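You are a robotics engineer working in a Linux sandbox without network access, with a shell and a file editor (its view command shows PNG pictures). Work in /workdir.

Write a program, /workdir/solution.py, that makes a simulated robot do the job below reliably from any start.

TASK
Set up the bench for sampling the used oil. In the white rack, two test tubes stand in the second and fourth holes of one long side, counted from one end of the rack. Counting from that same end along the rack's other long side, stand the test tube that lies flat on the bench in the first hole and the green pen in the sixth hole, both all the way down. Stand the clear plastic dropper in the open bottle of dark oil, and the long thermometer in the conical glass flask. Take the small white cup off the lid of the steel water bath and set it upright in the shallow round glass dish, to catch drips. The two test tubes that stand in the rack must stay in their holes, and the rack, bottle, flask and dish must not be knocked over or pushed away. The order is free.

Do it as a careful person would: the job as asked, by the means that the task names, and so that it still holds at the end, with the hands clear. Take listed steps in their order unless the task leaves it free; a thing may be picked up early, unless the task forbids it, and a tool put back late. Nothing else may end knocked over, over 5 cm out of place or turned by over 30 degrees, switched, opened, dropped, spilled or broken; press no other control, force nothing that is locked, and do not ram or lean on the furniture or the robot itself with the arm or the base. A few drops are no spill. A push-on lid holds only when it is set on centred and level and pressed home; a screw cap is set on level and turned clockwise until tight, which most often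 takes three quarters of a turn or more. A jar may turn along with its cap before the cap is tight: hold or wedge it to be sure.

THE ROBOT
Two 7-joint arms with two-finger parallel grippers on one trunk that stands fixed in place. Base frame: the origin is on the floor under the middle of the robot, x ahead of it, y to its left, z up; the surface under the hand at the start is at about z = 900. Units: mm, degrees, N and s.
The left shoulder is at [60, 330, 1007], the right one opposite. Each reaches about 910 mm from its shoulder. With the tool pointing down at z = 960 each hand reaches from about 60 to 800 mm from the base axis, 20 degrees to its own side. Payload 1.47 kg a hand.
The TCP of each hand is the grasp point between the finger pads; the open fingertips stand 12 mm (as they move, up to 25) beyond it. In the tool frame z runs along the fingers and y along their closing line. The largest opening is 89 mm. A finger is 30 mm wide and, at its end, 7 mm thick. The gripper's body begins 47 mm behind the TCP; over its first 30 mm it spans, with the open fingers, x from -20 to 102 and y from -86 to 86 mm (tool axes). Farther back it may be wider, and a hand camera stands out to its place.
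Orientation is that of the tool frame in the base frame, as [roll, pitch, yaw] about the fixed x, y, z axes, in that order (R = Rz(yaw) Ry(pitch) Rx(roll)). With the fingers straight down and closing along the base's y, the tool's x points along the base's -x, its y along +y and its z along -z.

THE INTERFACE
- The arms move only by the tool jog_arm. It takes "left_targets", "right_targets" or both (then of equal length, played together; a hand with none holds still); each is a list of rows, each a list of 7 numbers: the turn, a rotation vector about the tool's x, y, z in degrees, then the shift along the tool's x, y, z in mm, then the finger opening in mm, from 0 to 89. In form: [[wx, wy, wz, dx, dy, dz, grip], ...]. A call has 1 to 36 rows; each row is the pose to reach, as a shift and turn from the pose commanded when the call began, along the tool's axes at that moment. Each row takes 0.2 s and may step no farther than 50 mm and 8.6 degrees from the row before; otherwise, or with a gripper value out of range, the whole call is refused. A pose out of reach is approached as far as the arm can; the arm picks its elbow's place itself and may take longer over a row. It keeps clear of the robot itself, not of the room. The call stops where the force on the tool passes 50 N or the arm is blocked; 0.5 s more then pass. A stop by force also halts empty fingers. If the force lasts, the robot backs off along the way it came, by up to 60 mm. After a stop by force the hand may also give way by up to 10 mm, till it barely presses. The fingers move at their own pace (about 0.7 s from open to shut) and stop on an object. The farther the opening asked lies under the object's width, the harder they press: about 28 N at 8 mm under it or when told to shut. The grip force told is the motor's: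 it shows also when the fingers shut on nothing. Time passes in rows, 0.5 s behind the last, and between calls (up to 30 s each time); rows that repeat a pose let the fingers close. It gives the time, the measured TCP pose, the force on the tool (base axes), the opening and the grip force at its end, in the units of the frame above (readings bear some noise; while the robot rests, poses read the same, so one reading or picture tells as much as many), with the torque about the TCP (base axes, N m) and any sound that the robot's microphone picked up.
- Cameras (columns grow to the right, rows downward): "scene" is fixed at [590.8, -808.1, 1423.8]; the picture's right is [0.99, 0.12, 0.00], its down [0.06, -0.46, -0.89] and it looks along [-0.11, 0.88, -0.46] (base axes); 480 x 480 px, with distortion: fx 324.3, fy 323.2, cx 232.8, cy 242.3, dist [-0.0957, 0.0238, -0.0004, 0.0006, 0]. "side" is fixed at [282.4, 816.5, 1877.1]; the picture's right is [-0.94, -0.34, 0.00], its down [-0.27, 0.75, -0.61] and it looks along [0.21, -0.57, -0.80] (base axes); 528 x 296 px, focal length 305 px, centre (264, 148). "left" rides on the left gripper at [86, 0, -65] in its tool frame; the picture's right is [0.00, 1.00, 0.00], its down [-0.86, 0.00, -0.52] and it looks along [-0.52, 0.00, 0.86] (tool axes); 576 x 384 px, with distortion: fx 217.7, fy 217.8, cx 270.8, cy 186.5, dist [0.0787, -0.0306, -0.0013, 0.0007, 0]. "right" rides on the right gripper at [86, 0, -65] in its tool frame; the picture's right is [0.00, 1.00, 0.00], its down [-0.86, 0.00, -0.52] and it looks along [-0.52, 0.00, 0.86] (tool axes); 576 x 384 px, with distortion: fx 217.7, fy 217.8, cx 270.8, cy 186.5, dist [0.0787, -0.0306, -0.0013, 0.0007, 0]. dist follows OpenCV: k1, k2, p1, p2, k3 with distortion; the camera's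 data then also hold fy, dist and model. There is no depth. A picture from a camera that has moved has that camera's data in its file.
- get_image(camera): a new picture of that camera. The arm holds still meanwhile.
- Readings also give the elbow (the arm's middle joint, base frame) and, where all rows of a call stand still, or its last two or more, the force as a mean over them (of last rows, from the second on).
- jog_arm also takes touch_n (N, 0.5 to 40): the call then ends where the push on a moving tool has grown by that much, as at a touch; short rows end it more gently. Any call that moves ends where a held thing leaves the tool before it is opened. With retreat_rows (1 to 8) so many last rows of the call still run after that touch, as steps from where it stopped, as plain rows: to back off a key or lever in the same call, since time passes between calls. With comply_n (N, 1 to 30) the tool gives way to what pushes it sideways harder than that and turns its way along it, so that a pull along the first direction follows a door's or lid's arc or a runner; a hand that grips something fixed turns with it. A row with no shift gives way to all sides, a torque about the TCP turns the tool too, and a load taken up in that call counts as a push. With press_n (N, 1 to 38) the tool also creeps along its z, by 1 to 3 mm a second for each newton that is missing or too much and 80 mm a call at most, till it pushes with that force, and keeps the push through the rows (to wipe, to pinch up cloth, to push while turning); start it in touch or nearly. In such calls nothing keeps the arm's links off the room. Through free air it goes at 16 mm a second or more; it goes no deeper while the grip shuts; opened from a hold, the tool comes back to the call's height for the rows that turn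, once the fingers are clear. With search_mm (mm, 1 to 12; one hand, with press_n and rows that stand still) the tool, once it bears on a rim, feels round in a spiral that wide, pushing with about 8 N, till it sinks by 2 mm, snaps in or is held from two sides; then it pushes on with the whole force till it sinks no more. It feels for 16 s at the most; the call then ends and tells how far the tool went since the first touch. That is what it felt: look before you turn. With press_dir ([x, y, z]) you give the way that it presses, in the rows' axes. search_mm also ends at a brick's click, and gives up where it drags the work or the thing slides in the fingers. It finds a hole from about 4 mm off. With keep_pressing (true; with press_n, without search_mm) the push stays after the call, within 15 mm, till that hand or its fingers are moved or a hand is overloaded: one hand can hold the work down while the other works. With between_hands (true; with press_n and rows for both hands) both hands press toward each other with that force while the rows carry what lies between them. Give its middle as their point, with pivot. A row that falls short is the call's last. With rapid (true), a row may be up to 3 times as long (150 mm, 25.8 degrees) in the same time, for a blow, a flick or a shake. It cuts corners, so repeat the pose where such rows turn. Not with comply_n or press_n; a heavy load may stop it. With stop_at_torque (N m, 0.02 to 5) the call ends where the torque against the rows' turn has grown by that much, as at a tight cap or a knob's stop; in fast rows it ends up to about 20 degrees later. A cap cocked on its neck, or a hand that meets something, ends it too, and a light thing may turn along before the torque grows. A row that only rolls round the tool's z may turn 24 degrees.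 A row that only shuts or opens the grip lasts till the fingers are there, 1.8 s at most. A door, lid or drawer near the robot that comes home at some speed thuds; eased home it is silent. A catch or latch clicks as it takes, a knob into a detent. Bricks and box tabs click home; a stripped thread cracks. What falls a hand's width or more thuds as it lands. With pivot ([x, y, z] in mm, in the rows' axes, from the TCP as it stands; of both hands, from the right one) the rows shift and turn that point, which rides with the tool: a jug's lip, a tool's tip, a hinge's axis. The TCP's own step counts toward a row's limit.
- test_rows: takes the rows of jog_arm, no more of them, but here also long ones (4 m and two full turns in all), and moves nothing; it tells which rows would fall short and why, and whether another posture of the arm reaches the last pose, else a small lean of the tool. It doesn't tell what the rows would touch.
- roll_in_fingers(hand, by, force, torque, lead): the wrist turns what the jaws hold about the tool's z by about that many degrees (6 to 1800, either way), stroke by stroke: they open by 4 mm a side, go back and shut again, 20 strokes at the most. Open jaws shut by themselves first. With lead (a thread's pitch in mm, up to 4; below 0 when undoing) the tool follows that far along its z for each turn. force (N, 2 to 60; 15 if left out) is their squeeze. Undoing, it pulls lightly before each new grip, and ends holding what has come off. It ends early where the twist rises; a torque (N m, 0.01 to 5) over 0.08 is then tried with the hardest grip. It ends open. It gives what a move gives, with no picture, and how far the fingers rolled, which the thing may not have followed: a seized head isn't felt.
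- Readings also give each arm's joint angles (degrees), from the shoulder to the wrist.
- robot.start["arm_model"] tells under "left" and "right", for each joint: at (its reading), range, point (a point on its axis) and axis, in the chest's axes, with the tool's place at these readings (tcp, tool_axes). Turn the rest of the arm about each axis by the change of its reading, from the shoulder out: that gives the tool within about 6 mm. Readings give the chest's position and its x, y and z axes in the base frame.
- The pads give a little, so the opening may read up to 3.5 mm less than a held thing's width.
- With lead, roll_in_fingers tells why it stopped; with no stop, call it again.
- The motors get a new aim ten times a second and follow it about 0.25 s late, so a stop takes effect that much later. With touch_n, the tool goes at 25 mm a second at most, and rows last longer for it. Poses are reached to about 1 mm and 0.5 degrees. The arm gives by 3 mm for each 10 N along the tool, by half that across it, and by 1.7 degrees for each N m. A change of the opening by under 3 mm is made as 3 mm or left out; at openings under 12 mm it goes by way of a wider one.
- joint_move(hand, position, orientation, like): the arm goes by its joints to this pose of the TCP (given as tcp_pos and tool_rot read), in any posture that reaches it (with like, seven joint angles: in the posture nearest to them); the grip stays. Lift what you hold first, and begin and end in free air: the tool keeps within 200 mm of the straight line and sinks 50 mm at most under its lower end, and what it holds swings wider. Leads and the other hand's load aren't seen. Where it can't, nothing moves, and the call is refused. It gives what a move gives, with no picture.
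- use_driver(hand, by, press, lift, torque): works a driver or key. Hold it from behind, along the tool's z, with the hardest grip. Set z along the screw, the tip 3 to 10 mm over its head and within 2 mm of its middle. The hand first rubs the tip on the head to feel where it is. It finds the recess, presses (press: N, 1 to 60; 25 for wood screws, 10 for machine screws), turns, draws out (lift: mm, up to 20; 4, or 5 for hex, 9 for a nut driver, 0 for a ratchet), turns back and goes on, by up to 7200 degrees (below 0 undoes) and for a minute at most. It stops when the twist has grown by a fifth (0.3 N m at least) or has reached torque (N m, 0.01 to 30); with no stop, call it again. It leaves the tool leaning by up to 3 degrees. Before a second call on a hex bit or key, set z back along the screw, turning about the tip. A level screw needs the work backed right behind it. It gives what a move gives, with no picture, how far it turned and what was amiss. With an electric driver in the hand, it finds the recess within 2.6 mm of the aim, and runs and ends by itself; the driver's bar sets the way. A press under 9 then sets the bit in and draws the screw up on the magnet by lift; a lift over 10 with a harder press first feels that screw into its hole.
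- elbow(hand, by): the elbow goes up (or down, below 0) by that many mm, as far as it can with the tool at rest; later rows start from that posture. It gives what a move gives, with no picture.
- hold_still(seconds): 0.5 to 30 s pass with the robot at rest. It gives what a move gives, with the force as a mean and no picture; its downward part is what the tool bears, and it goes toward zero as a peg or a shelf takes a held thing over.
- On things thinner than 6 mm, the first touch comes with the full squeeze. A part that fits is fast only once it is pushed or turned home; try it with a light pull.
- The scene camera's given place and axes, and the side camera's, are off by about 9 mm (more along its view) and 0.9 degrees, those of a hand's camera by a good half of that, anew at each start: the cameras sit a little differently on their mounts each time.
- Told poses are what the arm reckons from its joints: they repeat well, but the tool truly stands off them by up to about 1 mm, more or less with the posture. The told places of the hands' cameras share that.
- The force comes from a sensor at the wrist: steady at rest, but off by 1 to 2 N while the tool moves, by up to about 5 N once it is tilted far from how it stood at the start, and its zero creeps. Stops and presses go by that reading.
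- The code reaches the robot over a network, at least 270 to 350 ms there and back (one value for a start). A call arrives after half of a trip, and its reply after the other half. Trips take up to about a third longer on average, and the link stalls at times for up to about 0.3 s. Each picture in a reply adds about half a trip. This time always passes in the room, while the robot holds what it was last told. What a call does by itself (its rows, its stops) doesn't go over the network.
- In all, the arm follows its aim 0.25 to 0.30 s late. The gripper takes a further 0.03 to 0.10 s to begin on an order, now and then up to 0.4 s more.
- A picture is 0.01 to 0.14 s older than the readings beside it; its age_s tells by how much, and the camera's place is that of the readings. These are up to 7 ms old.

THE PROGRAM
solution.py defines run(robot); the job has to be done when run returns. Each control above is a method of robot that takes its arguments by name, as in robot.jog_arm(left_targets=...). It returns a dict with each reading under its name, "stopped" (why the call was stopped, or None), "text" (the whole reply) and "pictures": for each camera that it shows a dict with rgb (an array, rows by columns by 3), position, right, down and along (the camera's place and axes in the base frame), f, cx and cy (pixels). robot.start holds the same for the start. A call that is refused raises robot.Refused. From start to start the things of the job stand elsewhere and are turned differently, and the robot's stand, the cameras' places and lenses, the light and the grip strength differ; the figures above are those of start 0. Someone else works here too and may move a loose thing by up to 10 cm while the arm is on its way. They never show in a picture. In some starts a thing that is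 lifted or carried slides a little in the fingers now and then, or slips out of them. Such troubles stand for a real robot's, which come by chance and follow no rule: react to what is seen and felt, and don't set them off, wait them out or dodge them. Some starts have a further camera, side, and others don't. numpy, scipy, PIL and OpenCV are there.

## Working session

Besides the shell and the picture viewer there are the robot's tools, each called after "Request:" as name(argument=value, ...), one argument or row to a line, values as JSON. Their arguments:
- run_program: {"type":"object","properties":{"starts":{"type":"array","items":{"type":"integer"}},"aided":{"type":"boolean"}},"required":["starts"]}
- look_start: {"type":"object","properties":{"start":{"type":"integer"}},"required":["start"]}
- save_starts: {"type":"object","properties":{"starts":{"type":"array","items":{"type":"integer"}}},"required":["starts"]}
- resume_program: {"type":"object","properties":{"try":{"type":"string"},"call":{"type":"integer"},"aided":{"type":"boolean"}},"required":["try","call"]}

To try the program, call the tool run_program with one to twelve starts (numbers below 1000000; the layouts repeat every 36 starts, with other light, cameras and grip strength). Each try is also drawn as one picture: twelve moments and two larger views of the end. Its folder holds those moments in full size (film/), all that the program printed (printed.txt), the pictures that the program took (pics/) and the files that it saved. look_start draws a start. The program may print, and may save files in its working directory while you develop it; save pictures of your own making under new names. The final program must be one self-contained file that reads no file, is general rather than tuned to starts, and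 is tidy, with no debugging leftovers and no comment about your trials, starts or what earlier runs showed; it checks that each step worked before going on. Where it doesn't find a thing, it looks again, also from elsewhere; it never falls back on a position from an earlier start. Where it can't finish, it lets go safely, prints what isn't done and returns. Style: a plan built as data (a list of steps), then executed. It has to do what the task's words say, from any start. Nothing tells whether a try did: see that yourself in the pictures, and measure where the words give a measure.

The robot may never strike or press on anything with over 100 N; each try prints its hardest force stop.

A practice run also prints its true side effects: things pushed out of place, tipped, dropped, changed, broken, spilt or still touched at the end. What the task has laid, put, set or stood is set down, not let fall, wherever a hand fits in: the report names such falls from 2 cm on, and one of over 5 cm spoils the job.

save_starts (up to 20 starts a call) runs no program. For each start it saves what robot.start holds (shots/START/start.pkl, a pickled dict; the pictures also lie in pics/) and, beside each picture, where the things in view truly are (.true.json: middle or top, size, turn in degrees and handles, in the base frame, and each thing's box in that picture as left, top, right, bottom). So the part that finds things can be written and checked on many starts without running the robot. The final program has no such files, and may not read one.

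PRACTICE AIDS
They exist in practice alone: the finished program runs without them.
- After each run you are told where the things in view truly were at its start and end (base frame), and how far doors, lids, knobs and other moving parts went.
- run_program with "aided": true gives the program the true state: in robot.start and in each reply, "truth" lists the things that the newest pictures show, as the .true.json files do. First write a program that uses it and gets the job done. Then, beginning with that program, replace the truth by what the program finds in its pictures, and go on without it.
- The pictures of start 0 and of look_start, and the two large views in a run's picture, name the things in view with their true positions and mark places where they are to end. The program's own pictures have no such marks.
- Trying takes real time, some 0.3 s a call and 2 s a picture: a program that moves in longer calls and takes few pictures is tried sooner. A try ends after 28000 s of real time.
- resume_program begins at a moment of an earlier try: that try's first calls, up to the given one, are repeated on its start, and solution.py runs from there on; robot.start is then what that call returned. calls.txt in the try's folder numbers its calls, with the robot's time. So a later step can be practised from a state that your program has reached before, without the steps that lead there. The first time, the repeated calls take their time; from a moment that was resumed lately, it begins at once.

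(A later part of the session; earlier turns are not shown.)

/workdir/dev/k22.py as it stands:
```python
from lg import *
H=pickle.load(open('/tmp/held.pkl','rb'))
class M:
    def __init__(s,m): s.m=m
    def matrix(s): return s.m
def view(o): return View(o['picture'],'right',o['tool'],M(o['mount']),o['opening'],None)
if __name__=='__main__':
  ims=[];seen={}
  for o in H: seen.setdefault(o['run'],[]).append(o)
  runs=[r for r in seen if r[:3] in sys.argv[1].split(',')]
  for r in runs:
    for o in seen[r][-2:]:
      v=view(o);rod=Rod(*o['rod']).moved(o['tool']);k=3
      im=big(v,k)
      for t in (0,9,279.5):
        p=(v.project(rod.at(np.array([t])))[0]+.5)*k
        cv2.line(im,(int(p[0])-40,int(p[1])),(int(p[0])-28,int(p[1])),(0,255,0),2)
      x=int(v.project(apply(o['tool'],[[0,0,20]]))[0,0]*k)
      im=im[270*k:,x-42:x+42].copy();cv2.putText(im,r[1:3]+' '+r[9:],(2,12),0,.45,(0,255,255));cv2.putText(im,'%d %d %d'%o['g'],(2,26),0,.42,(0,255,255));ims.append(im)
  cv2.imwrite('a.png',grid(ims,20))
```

View /workdir/dev/a.png

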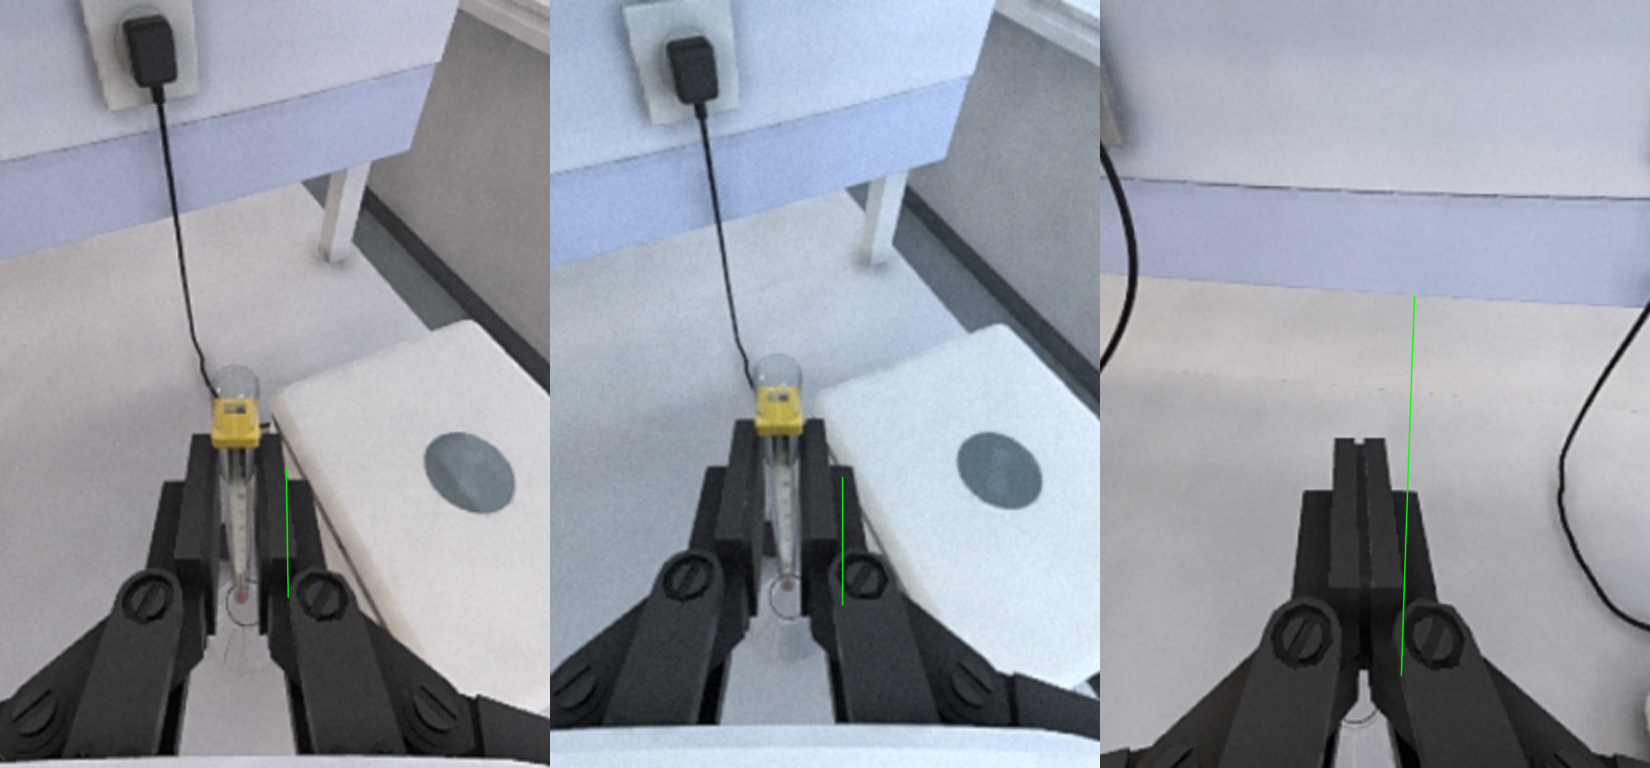

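```bash
cd /workdir; ls; wc -l parts/*; cmp solution.py dev/bak/solution_v7.py && echo same; cat dev/k24.py
```

```text
dev
parts
pics
runs
shots
solution.py
start0
    19 parts/p0_head.py
   148 parts/p1_kin.py
   256 parts/p2_space.py
   244 parts/p3_view.py
   122 parts/p4_calib.py
   179 parts/p5_things.py
   272 parts/p6_ways.py
   130 parts/p7_arms.py
    73 parts/p81_bench.py
    72 parts/p82_rings.py
   199 parts/p83_rods.py
    53 parts/p91_move.py
   271 parts/p92_find.py
   437 parts/p93_work.py
  2475 total
same
from k22 import *
def fit(v,rod,grip,at=7.0,R=6.0,sg=1.5):
    turns=np.arange(-8,22.1,.25)
    b=np.array([rod.turned(grip,t).at(at) for t in turns])[:,None]+np.outer(np.arange(-6,6.1,1.),[0,1,0])
    px=v.project(apply(v.tool,b));v.layers['red']=blur(v.layer('colour')@np.float32([1,-.5,-.5]),sg)
    s=v.read('red',px)-v.read('red',px+R*circle(8)[0][:,None,None,:2]).max(0)
    i,j=np.unravel_index(s.argmax(),s.shape);return turns[i],s[i,j],j-6,px[i,j]
if __name__=='__main__':
  seen={}
  for o in H: seen.setdefault(o['run'],[]).append(o)
  for R in (6,8):
   A=[]
   for r in seen:
    for o in seen[r]:
      if o['g'][2]: continue
      v=view(o);rod=Rod(*o['rod']);t,s,y,px=fit(v,rod,o['g'][0],R=R);row=v.project(apply(v.tool,[rod.at(7.)]))[0,1]
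      A.append((t,s,row,v.tool[2,2],r,o['g']))
   far=sorted([a for a in A if abs(a[0])>4],key=lambda a:-a[1]);near=sorted([a for a in A if abs(a[0])<=4 and a[2]<368],key=lambda a:a[1])
   print(R,'far',len(far),[('%.1f %.2f'%a[:2],a[4][1:3]+a[4][9:]) for a in far[:10]]);print('near',len(near),np.percentile([a[1] for a in near],[0,2,5,10,25,50,90]))
   print('missed',[('%.1f %.2f row%.0f'%a[:3],a[4][1:3]+a[4][9:]) for a in far if a[2]<368])
  ims=[]
  for r in ('012_start392','023_start572','016_start450'):
    o=seen[r][-1];v=view(o);im=big(v,2);rod=Rod(*o['rod']).moved(o['tool']);poly(im,type('V',(),{'proj':lambda s,P:v.project(P)+[25,0]})(),rod.at(np.array([0,250.])),2,(0,255,0));ims.append(im[:,300:850])
  cv2.imwrite('a.png',grid(ims,3))
```

```bash
cd /workdir; cat parts/p93_work*
```

```text
# ---------------------------------------------------------------- the work

@dataclass
class Hold:
    """What a hand holds, and how: a rod with its grasp and its place in the tool frame, or the cup with its grasp."""
    hand: str
    name: str
    grasp: object
    rod: Rod = None


class Worker(Finder):
    """Takes the things up and puts them where they belong."""

    def __init__(self, robot):
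        super().__init__(robot)
        self.hold = None
        self.misses = []    # (thing, grasp) for each grip that got nothing

    def doubt(self, name, grasp):
        """What a grasp costs more for having missed before."""
        return 8.0 * self.misses.count((name, grasp))

    def take_over(self, hold, load):
        self.hold, self.arms.load[hold.hand] = hold, load
        del self.bench.places[hold.name]

    def let_go(self, opening, rise):
        hand, self.hold = self.hold.hand, None
        self.arms.load[hand] = None
        self.arms.jog(hand, [shifted(self.arms.tool(hand), rise * UP)] * 3, [opening] * 3)

    def has_slipped_out(self):
        return self.arms.width(self.hold.hand) < (3.0 if self.hold.rod else 2 * CUP_RADIUS - 4.5)

    def check_hold(self):
        if self.has_slipped_out():
            raise Dropped(f'the {self.hold.name} has left the fingers')

    # ------------------------------------------------------------ rods

    def choose_grasp(self, name, into):
        """The hand and grasp that best serve both to take the rod and to stand it in its place."""
        rod, best = self.bench.places[name], (np.inf, None, None)
        for cost, grasp in standing_grasps(name):
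            cost += self.doubt(name, grasp)
            for hand in HANDS:
                if cost + 12 > best[0]:
                    break
                taking = self.rate(hand, grasp_ways(self.bench, hand, name, rod, grasp), (name,), EASY_POSTURE)
                if taking and cost + taking[0] + 6 < best[0]:
                    ways = insertion_ways(self.bench, hand, name, into, grasp.held(name, rod))
                    standing = self.rate(hand, ways, (name,), EASY_POSTURE)
                    if standing and cost + taking[0] + standing[0] < best[0]:
                        best = cost + taking[0] + standing[0], hand, grasp
        return best

    def best_takings(self, hand, name):
        """The two cheapest grasps by which this hand can take the rod up as it lies: (cost, hand, grasp)."""
        rod, found = self.bench.places[name], []
        for cost, grasp in shifting_grasps(name):
            if len(found) < 3 or cost + 4 < min(f[0] for f in found):
                taking = self.rate(hand, grasp_ways(self.bench, hand, name, rod, grasp), (name,), EASY_POSTURE)
                found += [(cost + self.doubt(name, grasp) + taking[0], hand, grasp)] if taking else []
        return sorted(found, key=lambda f: f[0])[:2]

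    def best_standings(self, hand, name, into):
        """The two cheapest grasps by which this hand can stand the rod in its place: (cost, hand, grasp)."""
        rod, found = self.bench.places[name], []
        for cost, grasp in standing_grasps(name):
            if sum(f[0] < cost + 10 for f in found) > 1:
                break
            ways = insertion_ways(self.bench, hand, name, into, grasp.held(name, rod))
            standing = self.rate(hand, ways, (name,), EASY_POSTURE)
            found += [(cost + standing[0], hand, grasp)] if standing else []
        return sorted(found, key=lambda f: f[0])[:2]

    def choose_shift(self, name, into):
        """How to lay a rod down where it can be taken for standing: cost, hand, grasp, and its new place."""
        bench = self.bench
        takings = [option for hand in HANDS for option in self.best_takings(hand, name)]
        standings = [option for hand in HANDS for option in self.best_standings(hand, name, into)]

        def cheapest(options, spot):
            best = (np.inf, None, None)
            for cost, hand, grasp in sorted(options, key=lambda option: option[0]):
                if cost + 8 < best[0]:
                    step = self.rate(hand, grasp_ways(bench, hand, name, spot, grasp)[:2], (name,), EASY_POSTURE)
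                    if step and cost + step[0] < best[0]:
                        best = cost + step[0], hand, grasp
            return best

        plans = []
        for cost, spot in free_spots(bench, name)[:400] if takings and standings else ():
            second = cheapest(standings, spot)
            first = cheapest(takings, spot) if second[1] else second
            if first[1]:
                plans.append((cost + first[0] + second[0], first[1], first[2], spot))
                if len(plans) == 14:
                    break
        return min(plans, key=lambda plan: plan[0], default=(np.inf, None, None, None))

    def come_over(self, hand, name, grasp, hover):
        """Comes down from the hover, looking on the way; gives the pose to grip at, or None if the rod has moved."""
        arms, bench, opening = self.arms, self.bench, grasp.opening(name)
        planned = grasp.tool(bench.places[name], opening)
        seen = self.seen_lying(arms.look(hand), name)
        if seen is None and name not in bench.found_again:
            return self.look_again(name)
        rod = bench.places[name] = seen or bench.places[name]
        tool = grasp.tool(rod, opening)
        distance, angle = pose_gap(tool, planned)
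        way = (0, [hover, shifted(tool, 30 * UP), tool])
        if distance > 20 or angle > 8 or not clear_ways([way], bench.solids((name, 'bench')), opening, 1.0):
            return None
        arms.glide(hand, way[1][1:2])
        seen = self.seen_lying(arms.look(hand), name)
        moved = seen is None or np.linalg.norm(seen.at(grasp.grip) - rod.at(grasp.grip)) > 20
        if moved and name not in bench.found_again:
            arms.glide(hand, [hover])
            return self.look_again(name)
        arms.glide(hand, [shifted(tool, 7 * UP)])
        return tool

    def take_rod(self, hand, name, grasp):
        """Takes the lying rod and lifts it; False if it does not lie where it was thought to."""
        arms, bench, kind, opening = self.arms, self.bench, RODS[name], grasp.opening(name)
        arms.grip(hand, opening)
        hover = self.go(hand, grasp_ways(bench, hand, name, bench.places[name], grasp))[1][0]
        tool = self.come_over(hand, name, grasp, hover)
        if tool is None:
            return False
        bench.found_again.discard(name)
        arms.feel(hand, shifted(tool, -5 * UP))
        landed, back = arms.tool(hand), [shifted(tool, 30 * UP), hover]
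        if landed[2, 3] - tool[2, 3] < 3.0:
            seat, snug = shifted(landed, TIP_ROOM * UP), 2 * kind.radius + 4
            if grasp.roll:
                arms.jog(hand, [seat] * 2, [snug] * 2)
                seat = shifted(seat, grasp.tool(bench.places[name], snug)[:3, 3] - tool[:3, 3])
            arms.jog(hand, [seat] * 3, [arms.opening[hand], 0.0, 0.0])
            note('grip', name, landed[2, 3] - tool[2, 3], arms.width(hand))
            if (2 * kind.radius - 4 if grasp.grip in kind.grips else 4.0) < arms.width(hand) < 2 * kind.radius + 4:
                held = grasp.held(name, bench.places[name])
                self.take_over(Hold(hand, name, grasp, held), rod_spheres(name, held))
                arms.glide(hand, back)
                self.check_hold()
                return True
            arms.grip(hand, opening)
        note('missed', name, landed[2, 3] - tool[2, 3])
        self.misses.append((name, grasp))
        arms.glide(hand, back)
        self.find_anew(name)
        return False

    def forget(self, name):
        """Has a thing looked for again before the next try."""
        self.bench.lost[name] = middle_of(name, self.bench.places.pop(name))

    def look_again(self, name):
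        """Finds a thing anew, and notes if it has not moved after all."""
        before = middle_of(name, self.bench.places[name])
        self.find_anew(name)
        if np.linalg.norm(middle_of(name, self.bench.places[name]) - before) < 20:
            self.bench.found_again.add(name)

    def lay_rod(self, spot):
        arms, hand, name, grasp = self.arms, self.hold.hand, self.hold.name, self.hold.grasp
        hover, low, down = self.go(hand, grasp_ways(self.bench, hand, name, spot, grasp))[1]
        arms.glide(hand, [low, shifted(down, 14 * UP)])
        for force in (2.5, 7.0):
            if arms.tool(hand)[2, 3] > down[2, 3] + 4:
                arms.feel(hand, shifted(down, -5 * UP), force)
        self.let_go(grasp.opening(name), 1.0 + abs(grasp.roll) / 8)
        self.bench.places[name] = spot
        arms.glide(hand, [low, hover])

    def insert(self, into):
        """Stands the held rod in its place; where it meets the rim, it is tried as if it had turned in the fingers."""
        arms, bench, hand, name, held = self.arms, self.bench, self.hold.hand, self.hold.name, self.hold.rod
        best = self.rate(hand, insertion_ways(bench, hand, name, into, held))
        if not best:
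            raise Setback('there is no way into the ' + into)
        self.refresh(into, hand, bench.mouth(name, into)[0], best[1])
        azimuth, lean = self.go(hand, insertion_ways(bench, hand, name, into, held))[2]
        if self.has_moved(arms.look(hand), into):
            self.find_anew(into)
            azimuth, lean = self.go(hand, insertion_ways(bench, hand, name, into, held))[2]
        mouth, lever = bench.mouth(name, into)[0], self.hold.grasp.grip
        for offset in np.array([0, 1, 2, -1, 3, -2, 4]) * MOUTH_STEP[into]:
            turned = held.turned(lever, np.degrees(offset / lever))
            above, down, back, fall = insertion(bench, name, into, turned, azimuth, lean)
            axis = unit(above[:3, 3] - down[:3, 3])
            near = shifted(above, (mouth[2] + 18 - CARRY_Z) / axis[2] * axis)
            try:
                arms.glide(hand, [near])
                arms.look(hand)  # DEV
                arms.feel(hand, shifted(down, np.clip(fall, -20.0, 0.0) * axis))
            except Dropped:  # it may have fallen in; the look after the step tells
                arms.call('hold_still', seconds=1.0)
            left = (arms.tool(hand)[:3, 3] - down[:3, 3]) @ axis
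            note('left to go', name, offset, left)
            if left < 18 or self.has_slipped_out():
                self.let_go(release_opening(name), 0.5)
                bench.stood[name] = into
                return arms.glide(hand, [shifted(back, max(left, rise) * axis) for rise in (0.0, 60.0)], 15.0)
            arms.glide(hand, [near], 15.0)
        arms.glide(hand, [above])
        raise Setback(f'the {name} does not go into the {into}')

    def stand(self, name, into):
        """Takes a rod and stands it in its place; one that lies awkwardly is first laid down elsewhere."""
        shifted_already = False
        for _ in range(6):
            cost, hand, grasp = self.choose_grasp(name, into)
            note('grasp', name, cost, hand, grasp)
            if hand is None or (cost > 45 and not shifted_already):
                shift_cost, shifter, first, spot = self.choose_shift(name, into)
                note('shift', name, shift_cost, shifter, first)
                if shift_cost < cost:
                    if self.take_rod(shifter, name, first):
                        self.lay_rod(spot)
                        shifted_already = True
                    continue
            if hand is None:
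                break
            if self.take_rod(hand, name, grasp):
                return self.insert(into)
        self.forget(name)
        raise Setback('there is no way to take the ' + name)

    # ------------------------------------------------------------ the cup

    def in_dish(self):
        return np.r_[self.bench.places['dish'][:2], VESSELS['dish'].floor_z + CUP_HEIGHT]

    def choose_cup_grasp(self):
        """The hand and grasp that best serve both to take the cup and to set it in the dish."""
        bench, best = self.bench, (np.inf, None, None)
        for grasps in CUP_GRASPS:
            for grasp, hand in product(grasps, HANDS):
                taking = self.rate(hand, cup_ways(bench, bench.places['cup'], grasp), ('cup',), EASY_POSTURE)
                setting = taking and self.rate(hand, cup_ways(bench, self.in_dish(), grasp), ('cup',), EASY_POSTURE)
                if setting and taking[0] + setting[0] + self.doubt('cup', grasp) < best[0]:
                    best = taking[0] + setting[0] + self.doubt('cup', grasp), hand, grasp
            if best[1] and not self.doubt('cup', best[2]):
                break
        return best

    def take_cup(self, hand, grasp):
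        """Takes the cup and lifts it; False if it does not stand where it was thought to."""
        arms, bench = self.arms, self.bench
        arms.grip(hand, CUP_OPENING)
        _, (away, _, _), azimuth = self.go(hand, cup_ways(bench, bench.places['cup'], grasp))
        for height in (48, 25):
            rim, score, _ = self.search('cup', [arms.look(hand)], bench.places['cup'], 16)
            note('stands', 'cup', rim, score)
            if score > 0.6 * SURE['cup']:
                bench.places['cup'] = rim
            elif 'cup' not in bench.found_again:
                arms.glide(hand, [away])
                self.look_again('cup')
                return False
            arms.glide(hand, [grasp.tool(bench.places['cup'], azimuth, height)])
        down, lifted = (grasp.tool(bench.places['cup'], azimuth, height) for height in (0, 48))
        bench.found_again.discard('cup')
        arms.feel(hand, down)
        landed = arms.tool(hand)[2, 3] < down[2, 3] + 7
        if landed and -4.5 < arms.grip(hand, 2 * CUP_RADIUS - 6) - 2 * CUP_RADIUS < 3:
            note('grip', 'cup', arms.tool(hand)[2, 3] - down[2, 3], pose_gap(arms.tool(hand), down)[0], arms.width(hand))
            self.take_over(Hold(hand, 'cup', grasp), np.array([[*grasp.held(), 24.0]]))
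            arms.glide(hand, [lifted, away])
            self.check_hold()
            return True
        note('missed', 'cup', arms.tool(hand)[2, 3] - down[2, 3], arms.width(hand))
        self.misses.append(('cup', grasp))
        arms.grip(hand, CUP_OPENING)
        arms.glide(hand, [lifted, away])
        self.find_anew('cup')
        return False

    def put_cup(self, rim, into=None):
        arms, hand, grasp = self.arms, self.hold.hand, self.hold.grasp
        _, (away, lifted, down), azimuth = self.go(hand, cup_ways(self.bench, rim, grasp))
        if into and self.has_moved(arms.look(hand), into):
            self.forget(into)
            raise Setback(f'the {into} has been moved')
        arms.glide(hand, [lifted, grasp.tool(rim, azimuth, 18)])
        arms.feel(hand, grasp.tool(rim, azimuth, -6), 2.5)
        self.check_hold()
        note('left to go', 'cup', arms.tool(hand)[2, 3] - down[2, 3])
        if arms.tool(hand)[2, 3] > down[2, 3] + 8:
            arms.glide(hand, [lifted, away])
            raise Setback('the cup came down on something')
        self.let_go(CUP_OPENING, 0.5)
        self.bench.places['cup'] = rim
        arms.glide(hand, [lifted, away])

    def choose_lid_place(self, hand, grasp):
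        """A place before the lid's handle to which this grasp can bring the cup for a firm one, or None."""
        rated = []
        for rim in apply(self.bench.frame, [[497, y, LID_Z + CUP_HEIGHT] for y in (620, 560, 500, 440)]):
            steps = [self.rate(hand, cup_ways(self.bench, rim, g), ('cup',)) for g in (grasp, CupGrasp(45))]
            rated += [(steps[0][0] + steps[1][0], rim)] if all(steps) else []
        return min(rated, key=lambda option: option[0], default=(np.inf, None))[1]

    def push_cup_out(self):
        """Pushes a cup from under the lid's handle, where no grasp gets at it; False if it stands elsewhere."""
        arms, ways = self.arms, push_ways(self.bench, self.bench.places['cup'])
        hand = next((hand for hand in HANDS if self.rate(hand, ways, ('cup',))), None)
        if hand is None:
            return False
        arms.grip(hand, 0.0)
        _, (away, start), end = self.go(hand, ways)
        if not arms.feel(hand, start):
            arms.feel(hand, end)
        note('pushed', self.bench.local(apply(arms.tool(hand), [0, 0, TIP])).round(1).tolist())
        arms.glide(hand, [away], 15.0)
        arms.grip(hand, CUP_OPENING)
        self.find_anew('cup')
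        return True

    def set_upright(self, name, into):
        """Takes the cup and sets it in the dish; one that is hard to reach is first brought nearer on the lid."""
        bench, shifted_already = self.bench, False
        for round_number in range(6):
            _, hand, grasp = self.choose_cup_grasp()
            note('cup', hand, grasp)
            if hand is None:
                if round_number < 3 and self.push_cup_out():
                    continue
                break
            to_shift = not grasp.firm and not shifted_already and on_lid(bench.places[name])
            nearer = self.choose_lid_place(hand, grasp) if to_shift else None
            if not self.take_cup(hand, grasp):
                continue
            if nearer is not None:
                self.put_cup(nearer)
                shifted_already = True
                continue
            best = self.rate(hand, cup_ways(bench, self.in_dish(), grasp))
            self.refresh(into, hand, bench.places[into], best[1] if best else None)
            self.put_cup(self.in_dish(), into)
            bench.stood[name] = into
            return
        self.forget(name)
        raise Setback('there is no way to take the cup')

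    # ------------------------------------------------------------ steps, and what to do after a setback

    def free_hand(self):
        """Lays down what is still held on a free part of the bench, or notes where it was lost."""
        arms, bench, hold = self.arms, self.bench, self.hold
        if hold is None:
            return
        with suppress(Dropped):
            arms.call('hold_still', seconds=1.0)
            self.check_hold()
            for _, spot in free_spots(bench, hold.name if hold.rod else 'pen')[:120]:
                rim = np.r_[middle_of('pen', spot)[:2], BENCH_Z + CUP_HEIGHT]
                ways = (grasp_ways(bench, hold.hand, hold.name, spot, hold.grasp) if hold.rod
                        else cup_ways(bench, rim, hold.grasp))
                if self.rate(hold.hand, ways):
                    return self.lay_rod(spot) if hold.rod else self.put_cup(rim)
            raise Setback(f'there is no place to lay the {hold.name} down')
        below = apply(arms.tool(hold.hand), arms.load[hold.hand][:, :3].mean(0))
        over_bath = bench.furniture['bath'][0].distance(np.r_[below[:2], LID_Z - 30]) < 0
        bench.lost[hold.name] = np.r_[below[:2], LID_Z if over_bath else BENCH_Z]
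        self.let_go(40.0, 0.0)

    def attempt(self, step):
        """One try at a step, with a look at what came of it."""
        bench, still_held = self.bench, self.hold and self.hold.name
        self.free_hand()
        if still_held == step.thing and step.thing in bench.places:
            self.forget(step.thing)  # it may not have been held as was thought
        for name in (step.into, step.thing):
            if name not in bench.places:
                self.find_anew(name)
        self.check_neighbours(step.thing, step.into)
        bench.stood.pop(step.thing, None)
        getattr(self, step.action)(step.thing, step.into)
        if not self.is_in_place(step.thing, step.into):
            bench.lost[step.thing] = np.r_[bench.mouth(step.thing, step.into)[0][:2], BENCH_Z]
            bench.places.pop(step.thing, None)
            raise Setback(f'the {step.thing} is not to be seen in its place')

    def carry_out(self, step):
        """Tries a step till it is done; gives what went wrong in the end, or None."""
        for _ in range(TRIES):
            try:
                return self.attempt(step)
            except Exception as setback:  # whatever it is, the hands must still be freed and the other steps tried
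                note('SETBACK', type(setback).__name__, setback)
                trouble = setback
                if isinstance(setback, Missing):
                    break
        return str(trouble)

    def withdraw(self):
        """Sets down what is still held, and takes both arms away from the work."""
        with suppress(Exception):
            self.free_hand()
        for hand in HANDS:
            with suppress(Exception):
                self.park(hand)


@dataclass(frozen=True)
class Step:
    action: str
    thing: str
    into: str


# The tall thermometer comes last, so that it is not in the way of the rest.
PLAN = [
    Step('stand', 'test tube', 'rack'),
    Step('stand', 'pen', 'rack'),
    Step('stand', 'dropper', 'bottle'),
    Step('set_upright', 'cup', 'dish'),
    Step('stand', 'thermometer', 'flask'),
]
TRIES = 3
ROUNDS = 2  # a step that has failed is taken up again after the others


def run(robot):
    worker = Worker(robot)
    with suppress(Exception):  # what is not found now is looked for again at its step
        worker.get_bearings()
    open_steps = dict.fromkeys(PLAN)
    for _ in range(ROUNDS):
        open_steps = {step: trouble for step in open_steps if (trouble := worker.carry_out(step))}
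    worker.withdraw()
    for step, trouble in open_steps.items():
        print(f'Not done: the {step.thing} in the {step.into} ({trouble}).')
```

```bash
cd /workdir; cat parts/p92_find*; cat parts/p91_move*
```

```text
# ---------------------------------------------------------------- looking for the things

# The score from which a thing counts as seen, in the order in which they are looked for.
SURE = {'bottle': 0.28, 'flask': 0.3, 'dish': 0.3, 'pen': 0.55, 'thermometer': 0.45, 'dropper': 0.45, 'test tube': 0.36,
        'cup': 0.3, 'rack': 0.3}
CLEAR_LEAD = 0.07
PLAINLY = 1.4  # a vessel that scores under this multiple of that gets a close look, as the arms must steer round it
LID_SPOTS = ((565, 620, LID_Z), (565, 400, LID_Z))


def length_of(name):
    return RODS[name].length if name in RODS else 0.0


def eyes_of(views):
    return [view.eye for view in views]


def is_new(tool, others):
    return np.all(np.linalg.norm((np.reshape(others, (-1, 4, 4)) - tool)[:, :3, 3], axis=1) > 30)


class Finder(Mover):
    """Looks with the hands' cameras, and keeps the bench's places up to date."""

    def __init__(self, robot):
        super().__init__(robot)
        self.rack_visit = 0

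    def look_ways(self, hand, name, target, distance, unlike=()):
        without = (name, 'bench', 'unseen', 'standing tubes', *RODS, *(('bath',) if on_lid(target) else ()))
        arms, least_lean = self.arms, {'bottle': 25, 'flask': 25, 'rack': 15}.get(name, 0)
        return view_ways(self.bench, arms.mounts[hand], hand, target, distance, arms.opening[hand], arms.load[hand],
                         unlike, without, least_lean)

    def look_at(self, name, target, distance, unlike=(), hand=None, near=None):
        """A view of a thing's place, not from near the points in unlike: by the given, the laden or the better hand."""
        hands = [hand] if hand else [h for h in HANDS if self.arms.load[h] is not None] or HANDS
        ways = {h: self.look_ways(h, name, target, distance, unlike) for h in hands}
        if len(hands) > 1:
            hands = sorted(hands, key=lambda h: (self.rate(h, ways[h]) or [np.inf])[0])
        self.go(hands[0], ways[hands[0]], near=near)
        view = self.arms.look(hands[0])
        if len(hands) > 1 and view.is_dazzled(target):
            with suppress(Setback):
                return self.look_at(name, target, distance, unlike, hands[1])
        return view

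    def survey(self, views, wanted):
        """Further looks, till every part of the bench is covered that many times in these views and the new ones."""
        points, screens = survey_points(self.bench), self.bench.screens(())
        need = np.maximum(wanted - sum(coverage(view, points, screens) for view in views), np.zeros(len(points)))
        options = {view.hand: survey_ways(self.bench, view, points) for view in self.arms.start_views if view.hand}
        chosen, taken = [], [view.tool for view in views]
        for _ in range(12):
            options = {hand: [option for option in options[hand] if is_new(option[0], taken)] for hand in HANDS}
            gains = {hand: [np.minimum(need, covered) @ need for _, covered in options[hand]] for hand in HANDS}
            most = max(max(gains[hand], default=0) for hand in HANDS)
            if most < 4:
                break
            ways = {hand: [(70 * (1 - gain / most), [tool], covered)
                           for gain, (tool, covered) in zip(gains[hand], options[hand]) if gain > 3] for hand in HANDS}
            rated = [(best, hand) for hand in HANDS if (best := self.rate(hand, ways[hand], now=EASY_POSTURE))]
            if not rated:
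                break
            (_, posture, way), hand = min(rated, key=lambda r: r[0][0])
            chosen.append((hand, posture, way))
            taken += way[1]
            need = np.maximum(need - way[2], 0)
        new = []
        for hand in HANDS:
            mine = [c for c in chosen if c[0] == hand]
            while mine:
                _, _, way = mine.pop(int(np.argmin([sweep(c[1] - self.arms.joints(hand)) for c in mine])))
                with suppress(Setback):
                    self.go(hand, [way])
                    new.append(self.arms.look(hand))
        return new

    def sight_rack(self, view, frame):
        """Notes where the holes show in the view, to refine that hand's mount; tells whether enough of them did."""
        near, score = search_rack([view], frame[:3, 3], 24, bearing(frame[:3, 0]) + np.arange(-3.0, 3.1, 1.5))
        pixels, good = sight_holes(view, near)
        if score > 0.2 and good.sum() > 5:
            view.mount.sightings.append((self.rack_visit, frame, view, pixels, good))
        return score > 0.2 and good.sum() > 5

    def find_rack(self, views, hands=HANDS):
        """Finds the rack and its standing tubes, and with its holes how the hands' cameras truly sit."""
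        frame, score = search_rack(views, apply(self.bench.frame, [650, 0, 0]), 900, np.arange(0.0, 180.0, 3.0))
        note('rack', score)
        if score < 0.8 * SURE['rack']:
            return False
        self.bench.places['rack'] = Rack(frame, 1)
        self.rack_visit += 1
        middle = frame[:3, 3]
        sighted = [view for view in views if view.worth(middle, 2.8) > 0.8 and self.sight_rack(view, frame)]
        for round_number in range(3):
            for hand in sorted(hands, key=lambda hand: hand != views[-1].hand):
                mine = [view for view in sighted if view.hand == hand]
                for _ in range(1 + (len(mine) < 2 and not round_number)):
                    with suppress(Setback):
                        views.append(self.look_at('rack', middle, 240.0, eyes_of(mine), hand))
                        mine.append(views[-1])
                        sighted.append(views[-1])
                        self.sight_rack(views[-1], frame)
            frames = refit_mounts(list(self.arms.mounts.values()))
            self.bench.places['rack'], lead = find_standing_tubes(views, frames.get(self.rack_visit, frame))
            note('standing tubes', lead)
            if lead > 0.2:
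                return True
        del self.bench.places['rack']
        return False

    def search(self, name, views, centre=None, size=None):
        """The likeliest place of a thing in the views, its score, and for a rod the lead of that way round."""
        bench = self.bench
        if centre is None:
            centre, size = apply(bench.frame, [650, 70, BENCH_Z]), (700, 1140)
        yaw = bearing(bench.frame[:3, 0])
        if on_lid(centre):
            lid = bench.furniture['bath'][0]
            return *search_ring(views, 'cup on the lid', centre, size, yaw,
                                allowed=lambda points: lid.distance(points - 60 * UP) < -5), 1.0
        screens = bench.screens_for(name)

        def allowed(points):
            ground = np.zeros(points.shape[:-1] + (4,))
            ground[..., :2], ground[..., 2] = points[..., :2], BENCH_Z + 6
            clear = gap(ground[..., None, :], screens) > (3 if name in RODS else 15)
            return clear & (bench.local(points)[..., 0] > BENCH_EDGE + (30 if name in TALL_VESSELS else 3))

        if name in RODS:
            return search_rod(views, name, centre, size, yaw, screens, allowed)
        return *search_ring(views, name, centre, size, yaw, screens, allowed), 1.0

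    def find(self, name, views, centre=None, size=None):
        """Finds a thing in the views, looking closer at the likeliest place till it is sure; tells whether it did."""
        if name == 'rack':
            return self.find_rack(views, [h for h in HANDS if self.arms.load[h] is not None] or HANDS)
        close = []
        for looks_left in (3, 2, 1, 0):
            place, score, lead = self.search(name, views, centre, size)
            if close:
                nearby = self.search(name, close, middle_of(name, place), 30 + length_of(name))
                note('close', name, place, score, lead, *nearby)
                place, score, lead = max((place, score, lead), nearby, key=lambda found: found[1])
            note(name, place, score, lead)
            sure = SURE[name] * (PLAINLY if name in VESSELS and not close else 1.0)
            if (score > sure and lead > CLEAR_LEAD) or (not looks_left and score > 0.7 * SURE[name]):
                self.bench.places[name] = place
                return True
            if not looks_left or score < (0.35 if close else 0.2) * SURE[name]:
                break
            with suppress(Setback):
                close.append(self.look_closely(name, place, close))
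                views.append(close[-1])
        return False

    def look_closely(self, name, place, earlier):
        """A close view of a thing; of a tube from beyond each end in turn, as its rim shows from the open side only."""
        eyes, target = eyes_of(earlier), middle_of(name, place)
        if name != 'test tube':
            return self.look_at(name, target, 290.0 if name == 'thermometer' else 220.0, eyes)
        outward = place.axis * (-1 if sum((eye - target) @ place.axis for eye in eyes) > 0 else 1)
        unlike = [*eyes, target + 200 * UP, target - 100 * outward + 170 * UP]
        return self.look_at(name, target + 70 * outward, 200.0, unlike)

    def find_anew(self, name):
        """Looks for a thing about where it was last, then wherever it may be."""
        bench = self.bench
        last = middle_of(name, bench.places.pop(name)) if name in bench.places else bench.lost.pop(name, None)
        if name in VESSELS or name == 'rack':
            bench.unseen = [bench.tall_things() if last is None else Column(last, 210.0, TUBE_TOP)]
        spots = ([] if last is None else [last]) + (list(apply(bench.frame, LID_SPOTS)) if name == 'cup' else [])
        try:
            for spot in spots:
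                views = []
                for distance in (260.0,) if on_lid(spot) else (340.0, 300.0):
                    with suppress(Setback):
                        views.append(self.look_at(name, spot, distance, eyes_of(views)))
                if views and self.find(name, views, spot, 300 + length_of(name)):
                    return
            if any(load is not None for load in self.arms.load.values()) or not self.find(name, self.survey([], 1.8)):
                raise Missing(f'the {name} is not to be seen')
        finally:
            bench.unseen = []

    def get_bearings(self):
        """Looks the bench over, and finds what stands and lies on it."""
        views = [view for view in self.arms.start_views if view.hand]
        views += self.survey(views, 1.5)
        self.find('rack', views)
        self.bench.reframe(find_bench(views, self.bench.frame))
        for again in (False, True):
            missing = [name for name in ('rack', *VESSELS, *SEARCH_ORDER) if name not in self.bench.places]
            if missing and again:
                views += self.survey(views, 3.0)
            for name in missing:
                self.find(name, views)
                if all(tall in self.bench.places for tall in ('rack', *TALL_VESSELS)):
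                    self.bench.unseen = []
        self.bench.unseen = []

    def seen_lying(self, view, name):
        """A rod as the view shows it at about its known place, or None if it does not lie there."""
        rod, screens = self.bench.places[name], self.bench.screens_for(name)
        seen, score, cover = fit_lying(view, name, rod, screens)
        if cover < 0.3:
            return rod
        for way, lead in ((rod, 0.04), (rod.reversed(RODS[name].length), 0.12)):
            other = fit_lying(view, name, way, screens, True)
            if other[1] / (max(other[2], cover) + 0.1) > score / (cover + 0.1) + lead:
                seen, score, cover = other
        note('lies', name, seen, score / cover)
        return seen if score / cover > 0.7 * SURE[name] else None

    def refresh(self, name, hand, target, near):
        """Makes sure of where a vessel or the rack stands, by a look with the hand that is about to go there."""
        views = []
        for _ in range(2):
            with suppress(Setback):
                views.append(self.look_at(name, target, 210.0, eyes_of(views), hand, near))
                place, score = self.sight(name, views[-1:], 30)
                off = np.linalg.norm((middle_of(name, place) - middle_of(name, self.bench.places[name]))[:2])
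                note('stands', name, place, score, off)
                if score > 0.8 * SURE[name] and off < 7:
                    self.bench.places[name] = place
                    return
        self.find_anew(name)

    def sight(self, name, views, size):
        """The likeliest place of a vessel or the rack near where it is thought to be, and its score."""
        known = self.bench.places[name]
        if name != 'rack':
            return self.search(name, views, np.r_[known[:2], BENCH_Z], size)[:2]
        yaws = bearing(known.frame[:3, 0]) + np.arange(-2.0, 2.1, 0.5)
        frame, score = search_rack(views, known.frame[:3, 3], size, yaws)
        return Rack(frame, known.side), score

    def has_moved(self, view, name):
        """Whether the view clearly shows a vessel or the rack away from its known place."""
        here, about = self.sight(name, [view], 20)[1], self.sight(name, [view], 260)[1]
        note('over', name, here, about)
        return about > max(SURE[name], 2.0 * here + 0.1)

    def check_neighbours(self, *names):
        """Makes sure that the tall vessels beside these things still stand where they did."""
        places = self.bench.places
        for vessel in TALL_VESSELS:
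            if vessel in places and vessel not in names and any(
                    np.linalg.norm((middle_of(name, places[name]) - places[vessel])[:2]) < 280 for name in names):
                with suppress(Setback, Missing):
                    if self.has_moved(self.look_at(vessel, places[vessel], 250.0), vessel):
                        self.find_anew(vessel)

    def is_in_place(self, name, into):
        """Whether the thing is to be seen standing where it belongs."""
        mouth, floor = self.bench.mouth(name, into)
        views, distance = [], 330.0 if name == 'thermometer' else 230.0
        for _ in range(3):
            with suppress(Setback):
                views.append(self.look_at(into, mouth + 25 * UP, distance, eyes_of(views)))
                if name in ('cup', 'test tube'):
                    score = search_ring(views[-1:], 'cup' if name == 'cup' else 'standing tube', mouth, 28)[1]
                else:
                    score = standing_likeness(views[-1], name, into, mouth, floor)
                note('in place', name, score)
                if score > 0.45 * SURE[name]:
                    return True
        return False
# ---------------------------------------------------------------- getting about

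class Mover:
    """Takes the arms through the room as it is known."""

    def __init__(self, robot):
        self.arms = Arms(robot)
        for view in self.arms.start_views:
            if view.hand:
                fit_mount_to_fingers(view)
                view.layers.pop('clear', None)
        self.bench = Bench(find_bench(self.arms.start_views))
        self.rest = {hand: self.choose_rest(hand) for hand in HANDS}

    def space(self, hand, without=(), opening=None, other_at_rest=False):
        arms, other = self.arms, OTHER[hand]
        spheres = arms.spheres(other, self.rest[other] if other_at_rest else None)
        return Space(hand, self.bench.solids(without), spheres, opening or arms.opening[hand], arms.load[hand])

    def rate(self, hand, ways, without=(), now=None):
        """The best of the ways for this arm with the other one at rest: (cost, posture, way), or None."""
        now = self.arms.joints(hand) if now is None else now
        return self.space(hand, without, 40.0, True).best_posture(now, ways) if ways else None

    def go(self, hand, ways, without=(), near=None):
        """Takes the hand to the start of the best way that it can get to, and gives that way."""
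        self.park(OTHER[hand])
        shunned = []
        for _ in range(4):
            space = self.space(hand, without)
            best = space.best_posture(self.arms.joints(hand) if near is None else near, ways, shunned)
            if best is None:
                break
            if self.arms.travel(hand, space, best[1], [self.bench.tall_things()]):
                return best[2]
            shunned.append(best[1])
        raise Setback('there is no free way for the arm')

    def choose_rest(self, hand):
        """A folded posture as far from the work as the room allows."""
        q = np.array([[swing, lift, 0.0, 95, 0, 80 - lift, 0] for swing in range(-120, 1, 10) for lift in (-30, -45)])
        room = Space(hand, self.bench.solids(), np.array([[0, 0, -1e3, 1]]), 89.0).gap(q)
        over_bench = self.bench.local(link_frames(hand, q)[:, 7, :3, 3])[:, 0]
        cost = np.maximum(over_bench - 100, 0) / 10 + np.abs(q[:, 0] + 60) / 10 + np.maximum(60 - room, 0)
        return q[cost.argmin()]

    def park(self, hand):
        goal = np.r_[self.rest[hand][:6], np.clip(self.arms.joints(hand)[6], -90, 90)]
        for _ in range(2):
            resting = np.linalg.norm(self.arms.tool(hand)[:3, 3] - link_frames(hand, goal)[7, :3, 3]) < 20
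            if resting or self.arms.travel(hand, self.space(hand), goal, [self.bench.tall_things()]):
                return
        raise Setback('there is no free way for the arm')
```

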